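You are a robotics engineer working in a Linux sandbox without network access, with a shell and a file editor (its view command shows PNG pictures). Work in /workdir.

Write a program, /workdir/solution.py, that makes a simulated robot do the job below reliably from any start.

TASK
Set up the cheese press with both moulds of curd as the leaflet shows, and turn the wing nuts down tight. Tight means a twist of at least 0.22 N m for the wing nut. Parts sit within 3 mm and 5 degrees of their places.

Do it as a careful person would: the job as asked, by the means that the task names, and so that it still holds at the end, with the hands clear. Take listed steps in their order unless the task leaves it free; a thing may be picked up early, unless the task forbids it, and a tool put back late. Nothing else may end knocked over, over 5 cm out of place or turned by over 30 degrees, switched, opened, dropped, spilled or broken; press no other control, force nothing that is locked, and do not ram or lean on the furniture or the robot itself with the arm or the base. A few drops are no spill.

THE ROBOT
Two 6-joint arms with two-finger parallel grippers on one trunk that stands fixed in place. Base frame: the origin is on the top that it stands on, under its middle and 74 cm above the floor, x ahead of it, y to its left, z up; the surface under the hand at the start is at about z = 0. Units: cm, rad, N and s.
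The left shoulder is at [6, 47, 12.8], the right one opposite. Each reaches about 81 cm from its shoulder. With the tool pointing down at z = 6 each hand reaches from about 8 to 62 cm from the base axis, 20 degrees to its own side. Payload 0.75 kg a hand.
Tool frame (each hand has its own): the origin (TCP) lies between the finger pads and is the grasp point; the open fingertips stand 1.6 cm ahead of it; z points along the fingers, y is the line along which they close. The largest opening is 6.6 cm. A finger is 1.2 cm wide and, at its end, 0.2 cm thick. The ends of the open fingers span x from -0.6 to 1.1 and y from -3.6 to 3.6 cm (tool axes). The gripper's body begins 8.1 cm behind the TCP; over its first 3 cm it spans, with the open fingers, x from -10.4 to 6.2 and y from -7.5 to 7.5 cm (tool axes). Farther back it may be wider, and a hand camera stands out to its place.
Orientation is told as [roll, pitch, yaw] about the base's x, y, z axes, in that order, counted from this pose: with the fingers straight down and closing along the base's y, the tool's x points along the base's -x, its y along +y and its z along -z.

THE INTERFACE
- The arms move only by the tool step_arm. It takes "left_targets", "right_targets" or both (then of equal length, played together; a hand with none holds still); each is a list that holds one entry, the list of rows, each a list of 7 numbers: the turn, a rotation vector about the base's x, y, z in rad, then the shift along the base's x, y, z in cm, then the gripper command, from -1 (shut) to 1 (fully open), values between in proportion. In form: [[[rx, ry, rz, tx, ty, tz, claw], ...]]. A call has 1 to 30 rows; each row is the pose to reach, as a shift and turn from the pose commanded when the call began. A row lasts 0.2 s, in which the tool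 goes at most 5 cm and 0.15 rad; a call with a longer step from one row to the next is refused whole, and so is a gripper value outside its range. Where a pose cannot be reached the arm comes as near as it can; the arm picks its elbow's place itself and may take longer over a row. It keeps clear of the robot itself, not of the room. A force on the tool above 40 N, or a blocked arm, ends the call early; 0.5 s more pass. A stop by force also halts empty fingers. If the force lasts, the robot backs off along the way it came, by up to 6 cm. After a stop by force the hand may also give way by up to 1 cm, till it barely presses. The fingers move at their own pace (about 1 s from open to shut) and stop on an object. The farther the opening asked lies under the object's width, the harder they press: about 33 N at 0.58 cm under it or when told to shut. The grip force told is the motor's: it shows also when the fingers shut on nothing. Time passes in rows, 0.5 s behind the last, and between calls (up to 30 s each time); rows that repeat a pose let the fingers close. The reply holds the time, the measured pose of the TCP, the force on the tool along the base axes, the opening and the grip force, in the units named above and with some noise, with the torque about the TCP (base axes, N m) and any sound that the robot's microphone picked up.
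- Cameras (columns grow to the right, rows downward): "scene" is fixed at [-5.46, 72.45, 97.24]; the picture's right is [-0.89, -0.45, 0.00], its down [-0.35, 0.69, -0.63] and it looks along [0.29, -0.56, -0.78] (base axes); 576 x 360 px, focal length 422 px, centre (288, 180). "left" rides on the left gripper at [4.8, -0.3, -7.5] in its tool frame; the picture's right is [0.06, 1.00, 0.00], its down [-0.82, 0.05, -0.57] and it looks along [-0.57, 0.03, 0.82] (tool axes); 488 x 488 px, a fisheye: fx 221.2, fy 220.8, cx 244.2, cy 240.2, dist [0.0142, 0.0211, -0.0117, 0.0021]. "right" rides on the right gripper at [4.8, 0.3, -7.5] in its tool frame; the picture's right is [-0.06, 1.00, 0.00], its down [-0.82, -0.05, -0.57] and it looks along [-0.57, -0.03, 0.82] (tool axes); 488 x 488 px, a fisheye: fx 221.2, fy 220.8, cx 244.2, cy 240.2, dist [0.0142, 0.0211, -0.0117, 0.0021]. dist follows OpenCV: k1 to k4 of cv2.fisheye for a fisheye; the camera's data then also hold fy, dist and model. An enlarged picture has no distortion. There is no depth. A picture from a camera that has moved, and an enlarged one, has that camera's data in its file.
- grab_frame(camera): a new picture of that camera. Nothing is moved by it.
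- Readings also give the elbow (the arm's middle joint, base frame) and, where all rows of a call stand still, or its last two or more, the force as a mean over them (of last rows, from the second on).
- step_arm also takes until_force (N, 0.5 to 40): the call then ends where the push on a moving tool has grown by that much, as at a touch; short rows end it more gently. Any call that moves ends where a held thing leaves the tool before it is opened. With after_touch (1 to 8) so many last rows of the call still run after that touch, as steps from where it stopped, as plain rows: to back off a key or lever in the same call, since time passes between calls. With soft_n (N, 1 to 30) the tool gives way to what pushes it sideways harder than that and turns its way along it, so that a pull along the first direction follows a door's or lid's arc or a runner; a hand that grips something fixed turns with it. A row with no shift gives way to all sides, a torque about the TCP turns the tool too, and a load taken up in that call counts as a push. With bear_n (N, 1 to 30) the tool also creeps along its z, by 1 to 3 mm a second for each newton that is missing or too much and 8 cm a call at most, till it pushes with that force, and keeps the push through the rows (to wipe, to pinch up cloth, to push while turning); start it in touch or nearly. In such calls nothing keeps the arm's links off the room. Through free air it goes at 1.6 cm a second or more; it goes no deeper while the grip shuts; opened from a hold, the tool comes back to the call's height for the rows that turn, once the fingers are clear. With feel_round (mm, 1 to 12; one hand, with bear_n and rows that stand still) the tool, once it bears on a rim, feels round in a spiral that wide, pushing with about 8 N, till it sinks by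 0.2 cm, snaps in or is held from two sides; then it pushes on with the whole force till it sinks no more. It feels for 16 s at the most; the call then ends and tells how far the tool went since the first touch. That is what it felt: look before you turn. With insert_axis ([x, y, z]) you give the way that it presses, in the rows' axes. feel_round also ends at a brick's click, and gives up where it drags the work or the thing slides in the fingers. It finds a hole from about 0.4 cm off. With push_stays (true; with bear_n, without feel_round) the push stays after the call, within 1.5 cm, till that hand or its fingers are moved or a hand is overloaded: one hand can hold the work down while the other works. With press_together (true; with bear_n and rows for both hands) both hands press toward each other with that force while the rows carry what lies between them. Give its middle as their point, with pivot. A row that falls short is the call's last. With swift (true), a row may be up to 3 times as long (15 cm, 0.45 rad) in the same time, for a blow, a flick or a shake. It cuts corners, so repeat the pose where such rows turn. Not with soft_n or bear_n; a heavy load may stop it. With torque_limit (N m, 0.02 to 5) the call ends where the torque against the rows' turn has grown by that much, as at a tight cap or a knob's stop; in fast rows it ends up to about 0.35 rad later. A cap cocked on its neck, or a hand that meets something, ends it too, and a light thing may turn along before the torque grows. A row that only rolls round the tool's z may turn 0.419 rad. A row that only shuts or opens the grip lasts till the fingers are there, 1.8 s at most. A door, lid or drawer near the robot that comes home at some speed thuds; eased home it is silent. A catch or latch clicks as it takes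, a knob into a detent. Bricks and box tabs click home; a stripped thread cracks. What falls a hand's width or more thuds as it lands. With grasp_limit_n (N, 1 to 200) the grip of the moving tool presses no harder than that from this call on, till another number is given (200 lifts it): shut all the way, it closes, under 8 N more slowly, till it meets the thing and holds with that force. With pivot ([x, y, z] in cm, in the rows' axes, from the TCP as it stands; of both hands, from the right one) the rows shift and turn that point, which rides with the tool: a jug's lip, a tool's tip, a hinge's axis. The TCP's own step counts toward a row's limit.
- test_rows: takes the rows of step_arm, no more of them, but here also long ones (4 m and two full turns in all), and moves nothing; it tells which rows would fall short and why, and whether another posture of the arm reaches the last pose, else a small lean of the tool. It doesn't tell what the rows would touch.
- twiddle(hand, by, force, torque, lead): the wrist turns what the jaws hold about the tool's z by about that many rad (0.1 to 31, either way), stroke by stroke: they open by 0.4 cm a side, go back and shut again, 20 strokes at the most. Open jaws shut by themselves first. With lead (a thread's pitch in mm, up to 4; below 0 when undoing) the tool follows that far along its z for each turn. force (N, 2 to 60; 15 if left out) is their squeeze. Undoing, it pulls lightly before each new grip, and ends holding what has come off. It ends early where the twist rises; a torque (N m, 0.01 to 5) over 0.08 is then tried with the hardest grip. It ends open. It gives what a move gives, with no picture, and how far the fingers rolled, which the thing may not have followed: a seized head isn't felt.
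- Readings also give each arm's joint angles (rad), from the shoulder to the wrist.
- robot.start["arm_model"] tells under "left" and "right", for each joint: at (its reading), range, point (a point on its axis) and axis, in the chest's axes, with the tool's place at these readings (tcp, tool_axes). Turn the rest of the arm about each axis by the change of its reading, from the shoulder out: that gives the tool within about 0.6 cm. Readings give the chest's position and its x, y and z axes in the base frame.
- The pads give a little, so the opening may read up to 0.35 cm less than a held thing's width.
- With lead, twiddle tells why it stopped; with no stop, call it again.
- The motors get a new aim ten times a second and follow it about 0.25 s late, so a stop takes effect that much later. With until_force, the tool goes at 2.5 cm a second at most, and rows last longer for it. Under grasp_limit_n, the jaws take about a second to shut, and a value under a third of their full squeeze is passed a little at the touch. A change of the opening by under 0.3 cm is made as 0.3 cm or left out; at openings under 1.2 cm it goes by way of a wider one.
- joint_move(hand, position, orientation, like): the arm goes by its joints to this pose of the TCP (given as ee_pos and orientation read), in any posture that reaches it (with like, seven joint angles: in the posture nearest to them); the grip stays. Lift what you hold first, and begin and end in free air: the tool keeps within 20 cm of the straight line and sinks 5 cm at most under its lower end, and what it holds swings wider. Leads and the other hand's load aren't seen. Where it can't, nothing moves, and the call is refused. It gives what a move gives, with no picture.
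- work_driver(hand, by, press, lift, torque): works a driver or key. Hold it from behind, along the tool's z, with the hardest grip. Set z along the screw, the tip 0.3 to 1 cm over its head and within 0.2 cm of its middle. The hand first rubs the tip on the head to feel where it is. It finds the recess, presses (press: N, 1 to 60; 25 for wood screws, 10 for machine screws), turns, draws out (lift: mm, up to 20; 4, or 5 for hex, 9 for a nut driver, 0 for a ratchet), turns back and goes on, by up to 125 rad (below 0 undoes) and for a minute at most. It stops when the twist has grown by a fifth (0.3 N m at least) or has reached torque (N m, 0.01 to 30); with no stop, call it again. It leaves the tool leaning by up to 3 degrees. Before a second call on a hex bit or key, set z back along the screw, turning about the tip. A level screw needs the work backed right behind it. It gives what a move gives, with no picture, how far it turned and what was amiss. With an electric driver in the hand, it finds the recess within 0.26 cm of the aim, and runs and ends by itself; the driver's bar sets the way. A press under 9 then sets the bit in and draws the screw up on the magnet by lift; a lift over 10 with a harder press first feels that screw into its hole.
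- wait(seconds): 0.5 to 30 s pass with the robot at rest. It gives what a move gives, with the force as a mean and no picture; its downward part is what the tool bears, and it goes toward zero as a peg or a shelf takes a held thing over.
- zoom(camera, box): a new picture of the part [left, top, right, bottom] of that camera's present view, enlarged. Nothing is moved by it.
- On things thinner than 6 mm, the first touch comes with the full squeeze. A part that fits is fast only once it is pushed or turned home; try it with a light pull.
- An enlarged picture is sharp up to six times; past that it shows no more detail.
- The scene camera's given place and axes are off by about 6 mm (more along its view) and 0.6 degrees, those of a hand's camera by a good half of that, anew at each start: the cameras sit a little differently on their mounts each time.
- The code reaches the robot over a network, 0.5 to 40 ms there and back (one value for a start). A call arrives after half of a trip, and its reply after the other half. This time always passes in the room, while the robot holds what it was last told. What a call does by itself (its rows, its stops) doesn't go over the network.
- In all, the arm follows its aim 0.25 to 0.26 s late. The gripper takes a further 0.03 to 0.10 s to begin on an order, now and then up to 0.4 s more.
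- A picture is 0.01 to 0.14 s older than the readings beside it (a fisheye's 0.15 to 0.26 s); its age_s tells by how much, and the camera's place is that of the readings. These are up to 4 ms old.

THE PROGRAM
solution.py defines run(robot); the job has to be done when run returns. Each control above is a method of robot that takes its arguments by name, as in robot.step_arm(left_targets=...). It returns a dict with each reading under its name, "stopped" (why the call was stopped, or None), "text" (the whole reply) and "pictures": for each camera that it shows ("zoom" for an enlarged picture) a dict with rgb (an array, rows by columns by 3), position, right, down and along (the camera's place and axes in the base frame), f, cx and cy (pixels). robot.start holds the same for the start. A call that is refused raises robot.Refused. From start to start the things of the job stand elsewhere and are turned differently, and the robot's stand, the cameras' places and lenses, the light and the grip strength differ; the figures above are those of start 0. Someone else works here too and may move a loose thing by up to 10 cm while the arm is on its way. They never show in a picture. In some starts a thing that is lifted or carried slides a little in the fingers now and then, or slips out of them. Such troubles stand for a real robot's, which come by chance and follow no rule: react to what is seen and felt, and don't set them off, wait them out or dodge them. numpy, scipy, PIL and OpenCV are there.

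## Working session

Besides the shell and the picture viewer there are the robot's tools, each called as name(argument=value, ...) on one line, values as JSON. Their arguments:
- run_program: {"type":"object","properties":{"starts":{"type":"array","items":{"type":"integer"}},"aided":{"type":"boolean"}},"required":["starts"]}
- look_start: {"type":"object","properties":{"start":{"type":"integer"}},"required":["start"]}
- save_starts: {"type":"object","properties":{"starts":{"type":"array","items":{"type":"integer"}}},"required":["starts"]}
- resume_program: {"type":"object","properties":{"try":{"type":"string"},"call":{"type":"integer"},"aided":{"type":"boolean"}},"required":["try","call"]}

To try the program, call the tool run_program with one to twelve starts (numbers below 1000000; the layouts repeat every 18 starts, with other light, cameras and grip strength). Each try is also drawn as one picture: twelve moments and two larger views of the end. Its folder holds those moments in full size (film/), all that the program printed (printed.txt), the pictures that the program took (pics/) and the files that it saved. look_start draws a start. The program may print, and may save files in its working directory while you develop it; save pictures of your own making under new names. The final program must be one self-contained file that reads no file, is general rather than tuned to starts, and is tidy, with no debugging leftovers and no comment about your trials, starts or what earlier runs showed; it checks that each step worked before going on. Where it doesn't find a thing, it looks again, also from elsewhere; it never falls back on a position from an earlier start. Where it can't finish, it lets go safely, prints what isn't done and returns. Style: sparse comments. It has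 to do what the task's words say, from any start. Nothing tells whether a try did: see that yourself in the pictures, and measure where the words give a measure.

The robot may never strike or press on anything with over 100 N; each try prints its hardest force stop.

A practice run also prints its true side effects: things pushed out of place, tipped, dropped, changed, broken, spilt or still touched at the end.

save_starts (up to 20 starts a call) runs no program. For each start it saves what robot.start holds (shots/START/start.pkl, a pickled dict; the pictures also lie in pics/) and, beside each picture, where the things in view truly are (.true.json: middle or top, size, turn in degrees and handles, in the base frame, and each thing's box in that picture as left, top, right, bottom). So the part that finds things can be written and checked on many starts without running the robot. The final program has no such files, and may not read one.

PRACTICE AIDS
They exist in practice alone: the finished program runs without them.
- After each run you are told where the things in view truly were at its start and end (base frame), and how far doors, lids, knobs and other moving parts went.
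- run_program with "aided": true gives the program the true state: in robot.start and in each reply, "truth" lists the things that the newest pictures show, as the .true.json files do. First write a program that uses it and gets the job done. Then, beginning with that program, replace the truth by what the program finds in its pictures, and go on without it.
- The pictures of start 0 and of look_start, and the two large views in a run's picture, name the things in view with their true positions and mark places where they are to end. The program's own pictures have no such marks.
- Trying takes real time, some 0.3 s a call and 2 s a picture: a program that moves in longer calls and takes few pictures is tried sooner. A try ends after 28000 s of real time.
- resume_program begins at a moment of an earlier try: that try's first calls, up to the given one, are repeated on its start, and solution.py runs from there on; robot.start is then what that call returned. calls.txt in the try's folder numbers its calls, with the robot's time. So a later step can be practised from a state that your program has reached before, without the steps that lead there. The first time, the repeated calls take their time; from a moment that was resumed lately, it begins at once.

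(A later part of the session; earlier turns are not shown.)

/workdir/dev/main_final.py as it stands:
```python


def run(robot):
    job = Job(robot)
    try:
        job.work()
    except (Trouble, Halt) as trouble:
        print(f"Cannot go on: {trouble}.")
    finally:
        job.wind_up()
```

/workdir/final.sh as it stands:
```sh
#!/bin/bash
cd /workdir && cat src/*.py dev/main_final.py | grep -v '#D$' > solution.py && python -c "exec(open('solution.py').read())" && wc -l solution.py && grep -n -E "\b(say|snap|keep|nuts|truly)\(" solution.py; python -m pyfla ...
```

```bash
cd /workdir; cat src/a_base.py src/g_bench.py | grep -v '#D$'
```

```text
"""Assemble the cheese press with two arms, guided by the hand cameras."""
import collections
import contextlib
import functools
import itertools

import cv2
import numpy as np
from scipy.spatial import ConvexHull
from scipy.spatial.transform import Rotation

inv, norm, rad = np.linalg.inv, np.linalg.norm, np.radians
UP = np.array([0.0, 0.0, 1.0])


class Trouble(Exception):
    """A step did not work; it may be tried again."""


class Halt(Exception):
    """The job cannot go on."""


# ---------------------------------------------------------------- poses

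def turn(v):
    return cv2.Rodrigues(np.array(v, float))[0] if np.ndim(v) == 1 else Rotation.from_rotvec(v).as_matrix()


def turn_of(R):
    axis, cosine = np.array([R[2, 1] - R[1, 2], R[0, 2] - R[2, 0], R[1, 0] - R[0, 1]]) / 2, (R.trace() - 1) / 2
    if cosine < -0.9:
        return Rotation.from_matrix(R).as_rotvec()
    return axis * np.arctan2(norm(axis), cosine) / max(norm(axis), 1e-15)


def frame(p=(0, 0, 0), v=(0, 0, 0)):
    T = np.eye(4)
    T[:3, :3], T[:3, 3] = turn(v), p
    return T


def flat(x, y, z=0.0, yaw=0.0):
    return frame((x, y, z), (0, 0, yaw))


def apply(T, P):
    return np.asarray(P) @ T[:3, :3].T + T[:3, 3]


def nudged(T, d):
    """T turned about its own origin by d[:3] and shifted by d[3:], in base axes."""
    N = T.copy()
    N[:3, :3] = turn(d[:3]) @ T[:3, :3]
    N[:3, 3] += d[3:]
    return N


def shifted(T, d):
    return frame(d) @ T


def gap(A, B):
    """The nudge that takes B to A."""
    return np.concatenate([turn_of(A[:3, :3] @ B[:3, :3].T), A[:3, 3] - B[:3, 3]])


def yaw_of(T):
    return np.arctan2(T[1, 0], T[0, 0])


def tilt_of(T):
    return np.arccos(np.clip(T[2, 2], -1, 1))


def lowest(pose, solids):
    return min(apply(pose, solid.corners)[:, 2].min() for solid in solids)


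def wrap(a, period=2 * np.pi):
    return (a + period / 2) % period - period / 2


def hand_pose(p, yaw, lean=0.0):
    """Fingers down, turned by yaw and leaning about their closing line, away from the camera."""
    return frame(p, (0, 0, yaw)) @ frame(v=(0, np.pi - lean, 0))


def jacobian(f, n, h=1e-5):
    f0 = f(np.zeros(n))
    return f0, np.stack([(f(h * e) - f0) / h for e in np.eye(n)], -1)


class Chain:
    """Kinematics of one arm."""
    JOINTS = [0, 1, 3, 4, 5, 6]

    def __init__(self, model, chest):
        self.chest = frame(chest)
        self.at, self.range, self.points, axes = (
            np.array(model[k], float)[self.JOINTS] for k in ("at", "range", "point", "axis"))
        self.axes = axes / norm(axes, axis=1, keepdims=True)
        self.tool = frame(model["tcp"], turn_of(np.array(model["tool_axes"]).T))
        tool, axes, points = self.links(np.zeros(6))
        self.from_zero, self.signs, self.shoulder, self.wrist = inv(tool), np.sign(axes.sum(1)), points[1], points[4]
        upper, fore = points[2] - points[1], points[4] - points[2]
        self.upper, self.fore, self.kink = norm(upper), norm(fore), np.arctan2(upper[0], upper[2])

    def links(self, q):
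        """The tool's pose, and each joint's axis and a point on it."""
        T, axes, points = self.chest, [], []
        for angle, w, p in zip(q - self.at, self.axes, self.points):
            axes.append(T[:3, :3] @ w)
            points.append(apply(T, p))
            step = frame(p, angle * w)
            step[:3, 3] -= step[:3, :3] @ p
            T = T @ step
        return T @ self.tool, np.array(axes), np.array(points)

    def pose(self, q):
        return self.links(q)[0]

    def motion(self, q):
        T, axes, points = self.links(q)
        return T, np.r_[axes.T, np.cross(axes, T[:3, 3] - points).T]

    def solve(self, T, near):
        """Joint angles for T with the elbow up and the wrist set as in near, or None."""
        moved = T @ self.from_zero
        x, y, z = apply(moved, self.wrist) - self.shoulder
        cosine = (x * x + y * y + z * z - self.upper ** 2 - self.fore ** 2) / (2 * self.upper * self.fore)
        if abs(cosine) > 0.99 or np.hypot(x, y) < 6:
            return None
        bearing, bend = np.arctan2(y, x), np.arccos(cosine)
        upper = np.arctan2(np.hypot(x, y), z) - np.arctan2(self.fore * np.sin(bend), self.upper + self.fore * cosine)
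        M = turn((0, -upper - bend, 0)) @ turn((0, 0, -bearing)) @ moved[:3, :3]
        twist, pitch, roll = np.arctan2(M[1, 2], M[0, 2]), np.arccos(min(M[2, 2], 1)), np.arctan2(M[2, 1], -M[2, 0])
        if np.cos(twist - self.signs[3] * near[3]) < 0:
            twist, pitch, roll = twist + np.pi, -pitch, roll + np.pi
        return near + wrap(self.signs * (bearing, upper - self.kink, bend + self.kink, twist, pitch, roll) - near)

    def within(self, q, margin=0.06):
        return bool(np.all(q > self.range[:, 0] + margin) and np.all(q < self.range[:, 1] - margin))


# ---------------------------------------------------------------- the bench

class Part:
    def __init__(self, shape):
        self.shape, self.pose = shape, None
        self.found = self.seated = False


class Bench:
    """Knows what stands where, and moves the hands about among it."""
    VIEWS = ((15, 24), (32, 24), (28, 44), (42, 16), (10, 6), (36, 0), (10, 32), (44, 38), (22, 56), (22, 34))
    GLOVE = Shape("hand", [circle(1, 0, 4)], HAND + fingers(6.6))

    def __init__(self, robot):
        self.rig = Rig(robot)
        self.arms, self.active, self.card, self.grey = self.rig.arms, [], None, {}
        self.parts = [Part(s) for s in (PAN, BAR, FOLLOWER, FOLLOWER, MOULD, MOULD, SPRING, SPRING, COLLAR, COLLAR, NUT, NUT)]
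        self.stand = Shape("stand", [circle(1, 0, 4)], [drum(6, 0, 12, (-1, 0)), drum(4, 12, 45, (-3, 0))] + [
            drum(r, 0, z, arm.chain.shoulder[:2]) for arm in self.arms for r, z in ((10, 1.5), (6.5, 18))])

    def things(self, *without):
        known = [(np.eye(4), self.stand), (self.rig.press if self.rig.guess.any() else None, PRESS), (self.card, CARD)]
        known += [(part.pose, part.shape) for part in self.parts if part not in without]
        return [(pose, shape) for pose, shape in known if pose is not None and shape not in without]

    def known(self, *without):
        return self.things(*without, *(part for part in self.parts if not part.found))

    def others(self, *without):
        """What may hide a thing from the camera."""
        held = [(arm.pose @ arm.hold, arm.load.shape) for arm in self.arms if arm.load not in (None, *without)]
        return [(pose, shape.solids) for pose, shape in self.known(*without) + held]

    def travel(self, arm, goal, *without):
        for other in self.arms:
            if other is not arm and other in self.active:
                self.park(other)
        if arm not in self.active or np.abs(arm.aimed - arm.q).max() > 0.07:
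            arm.wake()
        self.active = [arm]
        self.go(arm, goal, *without)

    def go(self, arm, goal, *without):
        q = arm.solve(goal, margin=0.03)
        if q is None:
            raise Trouble("a pose is out of reach")
        space = Space(self.things(*without) + [(other.pose, self.GLOVE) for other in self.arms if other is not arm])
        for _ in range(2):
            if not all(arm.follow(leg, 2.4 if arm.load else 3.6) for leg in route(arm, q, space)):
                raise Trouble(f"the {arm.side} hand was stopped on its way")
            if norm(gap(goal, arm.pose) * (10, 10, 10, 1, 1, 1)) < 2:
                return
            arm.wake()
        raise Trouble(f"the {arm.side} hand did not get there")

    def park(self, arm):
        self.go(arm, hand_pose(arm.chain.shoulder * (1, 1, 0) + (16, 3 * arm.sign, 28), 0))
        self.active = [other for other in self.active if other is not arm]

    def view(self, arm, point, height, yaw=0.0, lean=0.0):
        """A picture from above a point, or from as near to that as the arm gets; or None."""
        place = np.r_[point[:2], height] + (4 - height * np.tan(lean)) * np.array([np.cos(yaw), np.sin(yaw), 0])
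        outward = (place - arm.chain.shoulder) * (1, 1, 0)
        space = Space(self.things())
        for pull in range(0, 30, 2):
            T = hand_pose(place + pull * outward / norm(outward) * np.sign(25 - norm(outward)), yaw, lean)
            if arm.solve(T, margin=0.12) is not None and space.room(T, 6.6).min() > 2.5:
                with contextlib.suppress(Trouble):
                    self.travel(arm, T)
                    if arm.claw < 1:
                        arm.grip(6.6)
                    return arm.look()
                break
        return None

    def calibrate(self, arm):
        """Learn the arm's errors, and the press's place, from several sides."""
        rig, sign = self.rig, arm.sign
        self.view(arm, (20, sign * 4), 28)
        picture = arm.look(apply(arm.pose, UP / 2), 10)
        picture.blockers = []
        pose, cov, share, _ = fit(picture, finger_outline(arm.width), picture.tool,
                                  camera_spread(picture, picture.tool, 0.6, 0.5), (24, 18) + WIDE)
        if share > 0.5:
            rig.note(picture, None, pose, cov)
        for x, y, yaw in ((20, 4, 0), (28, 4, 0), (24, 12, 1.4), (12, 4, 0), (36, 8, 0.5), (22, -8, 1.2), (24, 22, 0)):
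            picture = self.view(arm, (x, sign * y), 28, -sign * yaw)
            sighting = picture and find_press(picture)
            if sighting:
                break
        else:
            raise Trouble("the press was not found")
        pose, cov = sighting
        if not rig.guess.any():
            rig.assume(pose)
        rig.note(picture, PRESS, pose @ flat(0, 0, 0, np.pi * (pose[:3, 0] @ rig.press[:3, 0] < 0)), cov)
        sightings = 0
        for y, z, yaw, lean in ((10, 24, 1.2, 0), (4, 22, 2.4, 0), (2, 22, 0.1, 0), (4, 21, 0.7, -0.3), (16, 21, 1.5, 0),
                                (-6, 22, 1.3, 0.45), (6, 25, 1.9, 0), (0, 25, 0.5, 0.2), (8, 24, 0, 0)):
            picture = self.view(arm, rig.press[:2, 3] + (0, sign * y), z, -sign * yaw, lean)
            if picture is None:
                continue
            spread = camera_spread(picture, rig.press, 1.5, 1)
            pose, cov, share, n = fit(picture, PRESS, rig.press, spread, WIDE)
            if share < 0.78:
                pose = home_in(picture, PRESS, rig.press, spread + spread_of(2.5, 0.5))
                pose, cov, share, n = fit(picture, PRESS, pose, spread, WIDE)
            if share > 0.72 and n > 100:
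                rig.note(picture, PRESS, pose, cov)
                sightings += 1
            if sightings == 6:
                return
        if sightings < 3:
            raise Trouble(f"the {arm.side} hand's camera could not be matched to the press")

    def find_leaflet(self):
        for arm, y in itertools.product(self.arms, (26, 44, 8)):
            with contextlib.suppress(Trouble):
                self.travel(arm, hand_pose((20, arm.sign * y, 28), 0, 0.85))
                self.card = find_card(arm.look())
            if self.card is not None:
                return

    def plausible(self, picture, part, pose, shown):
        shape, others, grey = part.shape, self.others(part), self.grey[picture.arm]
        return (in_view(picture, shape, pose, others) > shown and coloured_like(picture, shape, pose, grey, others)
                and (shape is not NUT or pose[2, 3] > 2.3 or on_bare_table(picture, shape, pose, grey, others)))

    def confirm(self, picture, part, guess, reach, shown=0.3):
        """Find a standing part near a guess; small parts have to show in an enlarged picture too."""
        shape, others = part.shape, self.others(part)
        needed = {NUT: 0.58, PAN: 0.62, BAR: 0.78}.get(shape, 0.7)
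        pose, worth = spot(picture, shape, guess, reach, others)
        taken = Space(self.known(part)).points
        if worth < needed - 0.18 or norm(taken - pose[:3, 3], axis=1).min() < 1.2 or not self.plausible(picture, part, pose, shown):
            return False
        if shape.radius < 4:
            picture = picture.arm.look(apply(pose, shape.middle), 2 * shape.radius + 3)
            pose, worth = spot(picture, shape, pose, 0.4, others)
        if worth > needed:
            part.pose, part.found = flat(*pose[:2, 3], np.clip(pose[2, 3], -0.15, 0.15), yaw_of(pose)), True
        return worth > needed

    def patch(self, picture, part, middle):
        return Patch(picture, part.shape, middle, self.grey[picture.arm], self.known(part))

    def examine(self, arm, part, guess, anew):
        """Make out in a close picture how a fallen part lies."""
        shape, others, middle = part.shape, self.others(part), apply(guess, part.shape.middle)
        picture = arm.look(middle, 2 * shape.radius + 4) if shape.radius < 4 else arm.look()
        patch, guesses, reach = self.patch(picture, part, middle), [guess], 0.6 + 0.1 * shape.radius
        if anew:
            place = np.r_[middle[:2], max(0, lowest(guess, shape.solids))]
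            guesses += [pose for pose, _ in likely_poses(picture, patch, place, reach, others)[:4]]
        P = Space(self.known(part)).points
        near = norm(P[:, :2] - middle[:2], axis=1).min() < shape.radius
        ways = (False,) if lowest(guess, shape.solids) > 1 else (True, False) if near else (True,)
        found = [(*size_up(picture, patch, pose, reach, others, level), 0.08 * (not level)) for pose in guesses for level in ways]
        pose, worth, doubt = max(found, key=lambda entry: entry[1] - entry[2])
        sunk = min(solid.outside(apply(inv(pose), P)).min() for solid in shape.solids) < -0.7
        if shape is MOULD and anew and tilt_of(pose) > 0.8:
            pose = right_way_round(picture, pose, others)
        if pose is not None and worth - doubt > 0.6 and not sunk and self.plausible(picture, part, pose, 0.3):
            part.pose, part.found = pose, True

    def recheck(self, picture, part):
        """See from close by that a part is still there, else look round for it."""
        self.grey.setdefault(picture.arm, Chart(picture, 0, self.others()).grey)
        part.found = False
        if standing(part.pose):
            self.confirm(picture, part, part.pose, 1.2)
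        else:
            self.examine(picture.arm, part, part.pose, False)
        self.review(picture)

    def review(self, picture):
        """Look in a fresh picture for the parts that are missing."""
        for shape in dict.fromkeys(part.shape for part in self.parts if self.missing(part)):
            chart = Chart(picture, shape.height / 2, self.others())
            self.grey[picture.arm] = chart.grey
            for guess in seeds(chart, shape):
                wanted = [part for part in self.parts if part.shape is shape and self.missing(part)]
                taken = any(part.found and part.pose is not None and part.shape is shape
                            and norm(part.pose[:2, 3] - guess[:2, 3]) < shape.radius + 1 for part in self.parts)
                if wanted and not taken and picture.scale(guess[:3, 3]) > 4.4:
                    part = min(wanted, key=lambda p: 99 if p.pose is None else norm(p.pose[:2, 3] - guess[:2, 3]))
                    self.confirm(picture, part, guess, min(5, 1 + 0.8 * shape.radius), 0.7)

    def rummage(self, picture, part, point):
        """Look for a part that may have fallen over or onto something: round a point, and wherever its colour shows."""
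        shape, others, tries = part.shape, self.others(part), []
        P = Space(self.known(part, self.stand, CARD)).points
        leads = [guess[:3, 3] for guess in seeds(Chart(picture, min(shape.radius, shape.height / 2), others), shape)]
        for cell in grid(range(-9, 10, 3), range(-9, 10, 3)) + point[:2]:
            heights = np.r_[0, P[norm(P[:, :2] - cell, axis=1) < 1.2, 2]]
            leads += [np.r_[cell, z] for z in {heights[heights < top].max().round(1) for top in (8.5, 11.5)}]
        for lead in leads:
            patch = self.patch(picture, part, lead + shape.middle)
            if patch.signs[24:72, 24:72].mean() > 0.04:
                tries += [(pose, score - 0.1 * (lead[2] > 1)) for pose, score in likely_poses(picture, patch, lead, 1.5, others)[:3]
                          if self.plausible(picture, part, pose, 0.4)]
        done = []
        for pose, score in sorted(tries, key=lambda entry: -entry[1]):
            middle = apply(pose, shape.middle)
            if not part.found and len(done) < 4 and score > 0.9 and all(norm(middle - other) > 1.5 for other in done):
                done.append(middle)
                self.examine(picture.arm, part, pose, True)

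    def missing(self, part):
        return not part.found and all(arm.load is not part for arm in self.arms)

    def seek(self, parts):
        """Look from place after place till these parts are found, first where one of them was last."""
        views = [(arm, np.array([x, arm.sign * y]), yaw) for yaw in (0, 1.3) for some in (self.VIEWS[:3], self.VIEWS[3:])
                 for arm in self.arms for x, y in some]
        for last in [part.pose for part in parts if not part.found and part.pose is not None][:1]:
            arms = sorted(self.arms, key=lambda arm: norm(last[:3, 3] - arm.chain.shoulder) - 8 * (arm in self.active))
            views.sort(key=lambda view: norm(view[1] - last[:2, 3]) + 5 * (view[0] is not arms[0]) + 10 * view[2])
            views[:0] = [(arms[0], last[:2, 3] + (x, 0), yaw) for x, yaw in ((0, 0.2), (-6, 1.0), (6, 2.2))]
        for arm, point, yaw in views:
            if all(part.found for part in parts):
                return
            picture = self.view(arm, point, 22 if yaw else 27, -arm.sign * yaw)
            if picture is not None:
                self.review(picture)
                for part in parts:
                    if not part.found and (yaw or part.pose is not None):
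                        self.rummage(picture, part, point)
        lost = [part.shape.name for part in parts if not part.found]
        if lost:
            raise Trouble("not found: " + ", ".join(lost))
```

```bash
cd /workdir; cat src/e_find.py | grep -v '#D$'
```

```text
# ---------------------------------------------------------------- finding things

# Ranges of log(red / green) and log(blue / green), taken against the table's grey.
TINTS = {"blue": ((-1.5, -0.12), (0.1, 1.2)), "red": ((0.55, 3), (-0.7, 0.4)), "wood": ((0.1, 0.6), (-1.1, -0.2)),
         "brass": ((-0.15, 0.65), (-3, -0.3)), "curd": ((-0.15, 0.25), (-0.8, -0.07)), "grey": ((-0.2, 0.2), (-0.3, 0.25))}


def tinted(rgb, grey, colour):
    c = np.log((rgb + 8) / (grey + 8))
    (r0, r1), (b0, b1) = TINTS[colour]
    red, blue = c[..., 0] - c[..., 1], c[..., 2] - c[..., 1]
    return (red > r0) & (red < r1) & (blue > b0) & (blue < b1)


def disc(radius):
    return cv2.getStructuringElement(cv2.MORPH_ELLIPSE, (2 * radius + 1,) * 2)


class Chart:
    """The table from above, as one picture shows it."""
    CELL = 0.25

    def __init__(self, picture, z, known=()):
        eye = picture.pose[:3, 3]
        low = np.maximum(eye[:2] - 1.4 * eye[2], (-6, -66))
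        high = np.minimum(eye[:2] + 1.4 * eye[2], (62, 66))
        xs, ys = (np.arange(a, b, self.CELL) for a, b in zip(low, high))
        P = grid(xs, ys, [z]).reshape(len(xs), len(ys), 3)
        self.low, self.z = low, z
        self.rgb = picture.sample(picture.rgb, picture.project(P))
        few = P[1::3, 1::3]
        seen = picture.clear(few.reshape(-1, 3), known, 0.25).reshape(few.shape[:2]) & (norm(few - eye, axis=2) < 1.7 * eye[2])
        self.seen = cv2.erode(cv2.resize(seen.astype(np.uint8), P.shape[1::-1], interpolation=cv2.INTER_NEAREST), disc(2)) > 0
        self.grey = np.median(self.rgb[self.seen], 0) if self.seen.any() else np.full(3, 128.0)

    def patches(self, mask, close=2):
        """Middle, area, length, breadth and direction of each patch of the mask."""
        mask = cv2.morphologyEx((mask & self.seen).astype(np.uint8), cv2.MORPH_CLOSE, disc(close))
        found = []
        for contour in cv2.findContours(mask, cv2.RETR_EXTERNAL, cv2.CHAIN_APPROX_NONE)[0]:
            corners = cv2.boxPoints(cv2.minAreaRect(contour))[:, ::-1] * self.CELL + self.low
            short, long = sorted((corners[1] - corners[0], corners[2] - corners[1]), key=norm)
            found.append((corners.mean(0), cv2.contourArea(contour) * self.CELL ** 2, norm(long), norm(short),
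                          np.arctan2(long[1], long[0])))
        return sorted(found, key=lambda patch: -patch[1])


def search(picture, shape, pose, reach, step, swing=0.0, others=()):
    """The pose near the given one, on the same level, whose outline agrees best with the picture."""
    shifts = np.arange(-reach, reach + step / 2, step)
    yaws = np.linspace(-swing, swing, 2 * int(np.ceil(swing * shape.radius / step / 2)) + 1)
    nudges = grid([0], [0], yaws, shifts, shifts, [0])
    blur = 0.7 * step * picture.scale(apply(pose, shape.middle))
    scores = np.concatenate([picture.match(shape, pose, part, blur, others)
                             for part in np.array_split(nudges, len(nudges) // 4000 + 1)])
    return nudged(pose, nudges[scores.argmax()]), scores.max()


def home_in(picture, shape, pose, spread, blurs=(6, 4, 3, 2), others=(), patch=None):
    """Like search, but for all six freedoms: narrows a cloud of poses down to those that agree best."""
    random, mean = np.random.default_rng(0), np.zeros(6)
    for blur in blurs:
        nudges = random.multivariate_normal(mean, spread, 600 if patch else 1500)
        scores = picture.match(shape, pose, nudges, blur, others)
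        if patch and shape.vivid:
            scores += [2 * patch.overlap(nudged(pose, d)) for d in nudges]
        best = nudges[np.argsort(-scores)[:25]]
        mean, spread = best.mean(0), np.cov(best.T) + 0.1 * spread
    return nudged(pose, mean)


def camera_spread(picture, pose, angle, length):
    """How a thing seems to move when the camera's pose is that uncertain."""
    G = jacobian(lambda d: gap(picture.pose @ inv(nudged(picture.pose, d)) @ pose, pose), 6)[1]
    return G @ spread_of(angle, length) @ G.T


def find_press(picture):
    chart = Chart(picture, BASE_TOP)
    for middle, area, *_, yaw in chart.patches(tinted(chart.rgb, chart.grey, "wood"))[:2]:
        for quarter in (0, 1) if area > 120 else ():
            pose = search(picture, PRESS, flat(*middle, 0, wrap(yaw + quarter * np.pi / 2, np.pi)), 4, 0.7, 0.25)[0]
            pose = home_in(picture, PRESS, pose, spread_of((4, 4, 1.5), (0.5, 0.5, 1)))
            pose, cov, share, n = fit(picture, PRESS, pose, camera_spread(picture, pose, 3, 1.5), WIDE)
            if share > 0.7 and n > 120:
                return pose, cov
    return None


def level_spread(shape, length):
    """How far a thing that stands on a known level may seem to be off."""
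    return spread_of((1, 1, 10 if shape.period or shape is CARD else 0.01), (length, length, 0.25))


def find_card(picture):
    eye, tries = picture.pose[:3, 3], []
    for x, y in grid(np.arange(42, 75, 10), np.arange(-30, 31, 10) + eye[1]):
        if len(picture.outline(CARD, flat(x, y, 0, -np.pi / 2))) > 70:
            tries.append(search(picture, CARD, flat(x, y, 0, -np.pi / 2), 5, 1, 0.4))
    for pose, _ in sorted(tries, key=lambda t: -t[1])[:3]:
        pose, _, share, n = fit(picture, CARD, pose, level_spread(CARD, 2), WIDE[3:])
        if share > 0.7 and n > 80:
            return pose
    return None


def seeds(chart, shape):
    """Places and turns at which such a thing might stand."""
    if shape is NUT:
        light = np.log(chart.rgb.mean(2) + 20)
        rough = np.abs(light - cv2.medianBlur((light * 40).astype(np.uint8), 25) / 40) > 0.13
        coloured = cv2.dilate((~tinted(chart.rgb, chart.grey, "grey")).astype(np.uint8), disc(3)) > 0
        mask = rough & ~coloured
    else:
        mask = tinted(chart.rgb, chart.grey, shape.colour)
    low, high = {PAN: (40, 320), BAR: (25, 190), MOULD: (3, 90), FOLLOWER: (8, 70)}.get(shape, (0.7, 22))
    return [flat(*middle, 0, yaw) for middle, area, length, _, yaw in chart.patches(mask, 1)
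            if low < area < high and length < 4 * shape.radius + 3][:8]


def coloured_like(picture, shape, pose, grey, others):
    """Whether a part shows its colour: a standing mould that of the curd in it, a fallen one its pale wall."""
    pale = shape is MOULD and tilt_of(pose) > 0.8
    P = apply(pose, shape.shell if pale else shape.skin)
    P = P[picture.clear(P, others)]
    if shape is not MOULD:
        P = P[picture.clear(P, [(pose, shape.solids)])]
    if len(P) < 3:
        return tilt_of(pose) > 1
    rgb = picture.sample(picture.rgb, picture.project(P)[None])[0]
    own = tinted(rgb, grey, shape.colour)
    return np.mean(own | tinted(rgb, grey, "grey")) > 0.85 if pale else own.mean() > 0.22


def upended(shape, pose):
    return pose @ frame(2 * shape.middle, (np.pi, 0, 0))


def right_way_round(picture, pose, others):
    """A fallen mould's pose with its mouth at the end that has the lip, or None if neither end shows."""
    ray = picture.pose[:3, 3] - apply(pose, MOULD.middle)
    away, facing = sorted((pose, upended(MOULD, pose)), key=lambda T: T[:3, 2] @ ray)
    if facing[:3, 2] @ ray < 0.3 * norm(ray):
        return None
    return facing if picture.match(LIP, facing, np.zeros((1, 6)), picture.grain(), others)[0] > 0.65 else away


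def on_bare_table(picture, shape, pose, grey, others):
    P = apply(pose, circle(shape.radius + 0.6, 0, 24)[:, :3])
    P = P[picture.clear(P, [*others, (pose, shape.solids)], 0.3)]
    rgb = picture.sample(picture.rgb, picture.project(P)[None])[0] if len(P) else np.zeros((1, 3))
    return np.mean(tinted(rgb, grey, "grey") & (rgb.sum(1) > 0.45 * grey.sum())) > 0.72


def in_view(picture, shape, pose, others):
    return len(picture.outline(shape, pose, others)) / max(1, len(shape.outline(apply(inv(pose), picture.pose[:3, 3]))))


def merit(picture, shape, pose, share, others):
    """How strongly the picture bears out a fitted pose, from 0 to 1."""
    agrees = picture.match(shape, pose, np.zeros((1, 6)), picture.grain(shape, pose), others)[0]
    return (share + agrees) / 2


def spot(picture, shape, guess, reach, others=()):
    """Find a standing part near a guess; gives its pose and the merit of that."""
    step = max(0.035 * shape.radius, 0.1 * reach, 1.2 / picture.scale(guess[:3, 3]))
    swing = 0 if not shape.period else np.pi / 2 if shape is NUT else 0.2
    pose, _ = search(picture, shape, guess, reach, step, swing, others)
    reaches = np.clip(np.array(NEAR) / 4 * step * picture.scale(pose[:3, 3]), 1.5, None)
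    pose, _, share, _ = fit(picture, shape, pose, level_spread(shape, 2 * step), reaches, others)
    return pose, merit(picture, shape, pose, share, others)


class Patch:
    """The picture round a part, seen head on, with the signs of the part that no known thing accounts for: its
    colour, or for a pale part on the grey table its edges."""
    SIZE = 96

    def __init__(self, picture, shape, middle, grey, things):
        ray, size = middle - picture.pose[:3, 3], norm(shape.shell - shape.middle, axis=1).max()
        view = frame(picture.pose[:3, 3], np.pi * (ray / norm(ray) - UP) / norm(ray / norm(ray) - UP)) @ frame(v=(np.pi, 0, 0))
        self.shape, self.back, self.zoom = shape, inv(view), self.SIZE * norm(ray) / (3.4 * size)
        steps = (np.arange(self.SIZE) + 0.5 - self.SIZE / 2) / self.zoom
        P = apply(view, grid(steps, steps, [1]) * norm(ray))
        if shape.radius > 4:
            P = view[:3, 3] + (P - view[:3, 3]) / np.maximum(1, (P[:, 2:] - view[2, 3]) / min(ray[2], -1))
        rgb = picture.sample(picture.rgb, picture.project(P).reshape(self.SIZE, -1, 2))
        self.counts = picture.clear(P, [(pose, thing.solids) for pose, thing in things]).reshape(rgb.shape[:2])
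        behind = np.full(self.counts.shape, "table", object)
        for pose, thing in sorted(things, key=lambda known: known[0][2, 3]):
            behind[self.cover(pose, thing)] = thing.colour

        def amid(mask):
            return cv2.erode(mask.astype(np.uint8), disc(3)) > 0

        signs = tinted(rgb, grey, shape.colour)
        if shape.vivid:
            signs = cv2.morphologyEx(signs.astype(np.uint8), cv2.MORPH_CLOSE, disc(14 if shape is PAN else 3 if shape.rough else 1)) > 0
            self.counts &= ~signs | amid(behind != shape.colour)
        else:
            slope = norm(np.gradient(np.log(cv2.GaussianBlur(rgb.mean(2), (0, 0), 1) + 20)), axis=0)
            signs = (signs | tinted(rgb, grey, "grey")) & amid(np.isin(behind, ("wood", "blue")))
            signs |= (slope > 0.04) & amid((behind == "table") & self.counts)
        self.signs = signs & self.counts

    def cover(self, pose, shape):
        mask = np.zeros((self.SIZE,) * 2, np.uint8)
        for solid in shape.solids:
            P = apply(self.back @ pose, solid.corners)
            uv = P[:, 1::-1] / P[:, 2:].clip(1) * self.zoom + self.SIZE / 2 - 0.5
            cv2.fillConvexPoly(mask, cv2.convexHull((4 * uv).astype(np.int32)), 1, shift=2)
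        return mask > 0 if shape.vivid or shape is not self.shape else cv2.dilate(mask, disc(3)) > 0

    def overlap(self, pose):
        """How well the part in that pose accounts for the signs, from 0 to 1."""
        inside, count = self.cover(pose, self.shape), np.count_nonzero
        whole = count(inside & self.counts | self.signs) if self.shape.vivid else count(self.signs)
        return count(inside & self.signs) / max(whole, (0.5 if self.shape.vivid else 0.15) * count(inside), 1)


def laid(shape, tilt, yaw):
    """A part on the table with its middle over the origin, tilted toward its -y."""
    pose = frame(v=(tilt, 0, 0)) @ frame(-shape.middle)
    return flat(0, 0, -lowest(pose, shape.solids), yaw) @ pose


def attitudes(shape):
    """The poses in which a part can lie."""
    for tilt in shape.rests:
        span = (np.pi if shape in (BAR, SPRING, COLLAR) else 2 * np.pi) if 1 < tilt < 3 else shape.period or 0.01
        for yaw in np.arange(0, span, min(0.3, 0.09 + 0.4 / shape.radius)):
            yield laid(shape, tilt, yaw)


def likely_poses(picture, patch, place, reach, others):
    """The ways in which a part may lie near a place, with a score for each, the best first."""
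    shape = patch.shape
    step = min(0.25 + 0.06 * shape.radius, reach / 3)
    found = [search(picture, shape, shifted(attitude, place), reach, step, others=others) for attitude in attitudes(shape)]
    return sorted(((pose, score + patch.overlap(pose)) for pose, score in found), key=lambda entry: -entry[1])


def size_up(picture, patch, guess, reach, others, level):
    """Like spot, for a part that may have fallen over; unless level, it may lie askew on something."""
    shape, about_middle = patch.shape, np.eye(6)
    middle, eye = apply(guess, shape.middle), picture.pose[:3, 3]
    about_middle[3:, :3] = np.cross(np.eye(3), middle - guess[:3, 3])
    angles, depth = ((6 if shape is NUT else 0.2,) * 2 + (8,), 0.25) if level else (14, 2 * reach)
    spread = about_middle @ spread_of(angles, (reach / 2, reach / 2, depth)) @ about_middle.T
    blurs = np.array((0.5, 0.35, 0.25, 0.18, 0.12)) * min(reach, 0.4 * shape.radius) * picture.scale(middle)
    rough = home_in(picture, shape, guess, spread, blurs, others, patch)
    pose, _, share, _ = fit(picture, shape, rough, spread / 2, NEAR, others)
    pose = rough if shape.rough else pose
    worth, overlap = merit(picture, shape, pose, share, others) + 2 * shape.rough, patch.overlap(pose)
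    worth = (worth + overlap) / 2 - 0.1 if shape.vivid else min(worth, overlap - 0.12)
    ray = apply(pose, shape.middle) - eye
    if level or lowest(pose, shape.solids) < 0.04 * norm(ray):
        if tilt_of(pose) < 0.25 / shape.radius ** 0.5:
            pose = flat(*apply(pose, shape.middle), yaw_of(pose)) @ frame(-shape.middle)
        pose = shifted(pose, -ray * lowest(pose, shape.solids) / ray[2])
    return pose, worth


def standing(pose):
    return tilt_of(pose) < 0.01 and pose[2, 3] < 0.3
```

```bash
cd /workdir; ./final.sh; cp solution.py tmp/solution_044.py; rm -rf tmp/src_044; cp -r src tmp/src_044; diff tmp/solution_041.py solution.py; grep -n -E "open\(|truth|pickle|import " solution.py
```

```text
1970 solution.py
1728a1729,1736
>     def centre_stack(self, arm):
>         """The play of pan, mould and follower adds up, so draw a follower that is in to its line in the press."""
>         for _ in range(4):
>             foot = apply(arm.pose, arm.hold[:3, 3])
>             miss = min(((apply(self.rig.press, (*at, 0)) - foot) * (1, 1, 0) for at in RINGS), key=norm)
>             if not 0.13 < norm(miss) < 0.8 or not arm.move(shifted(arm.pose, 0.8 * miss), speed=0.2):
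>                 return
> 
1765a1774,1775
>                 if shape is FOLLOWER and seat.base is not None:
>                     self.centre_stack(arm)
2:import collections
3:import contextlib
4:import functools
5:import itertools
7:import cv2
8:import numpy as np
9:from scipy.spatial import ConvexHull
10:from scipy.spatial.transform import Rotation
```

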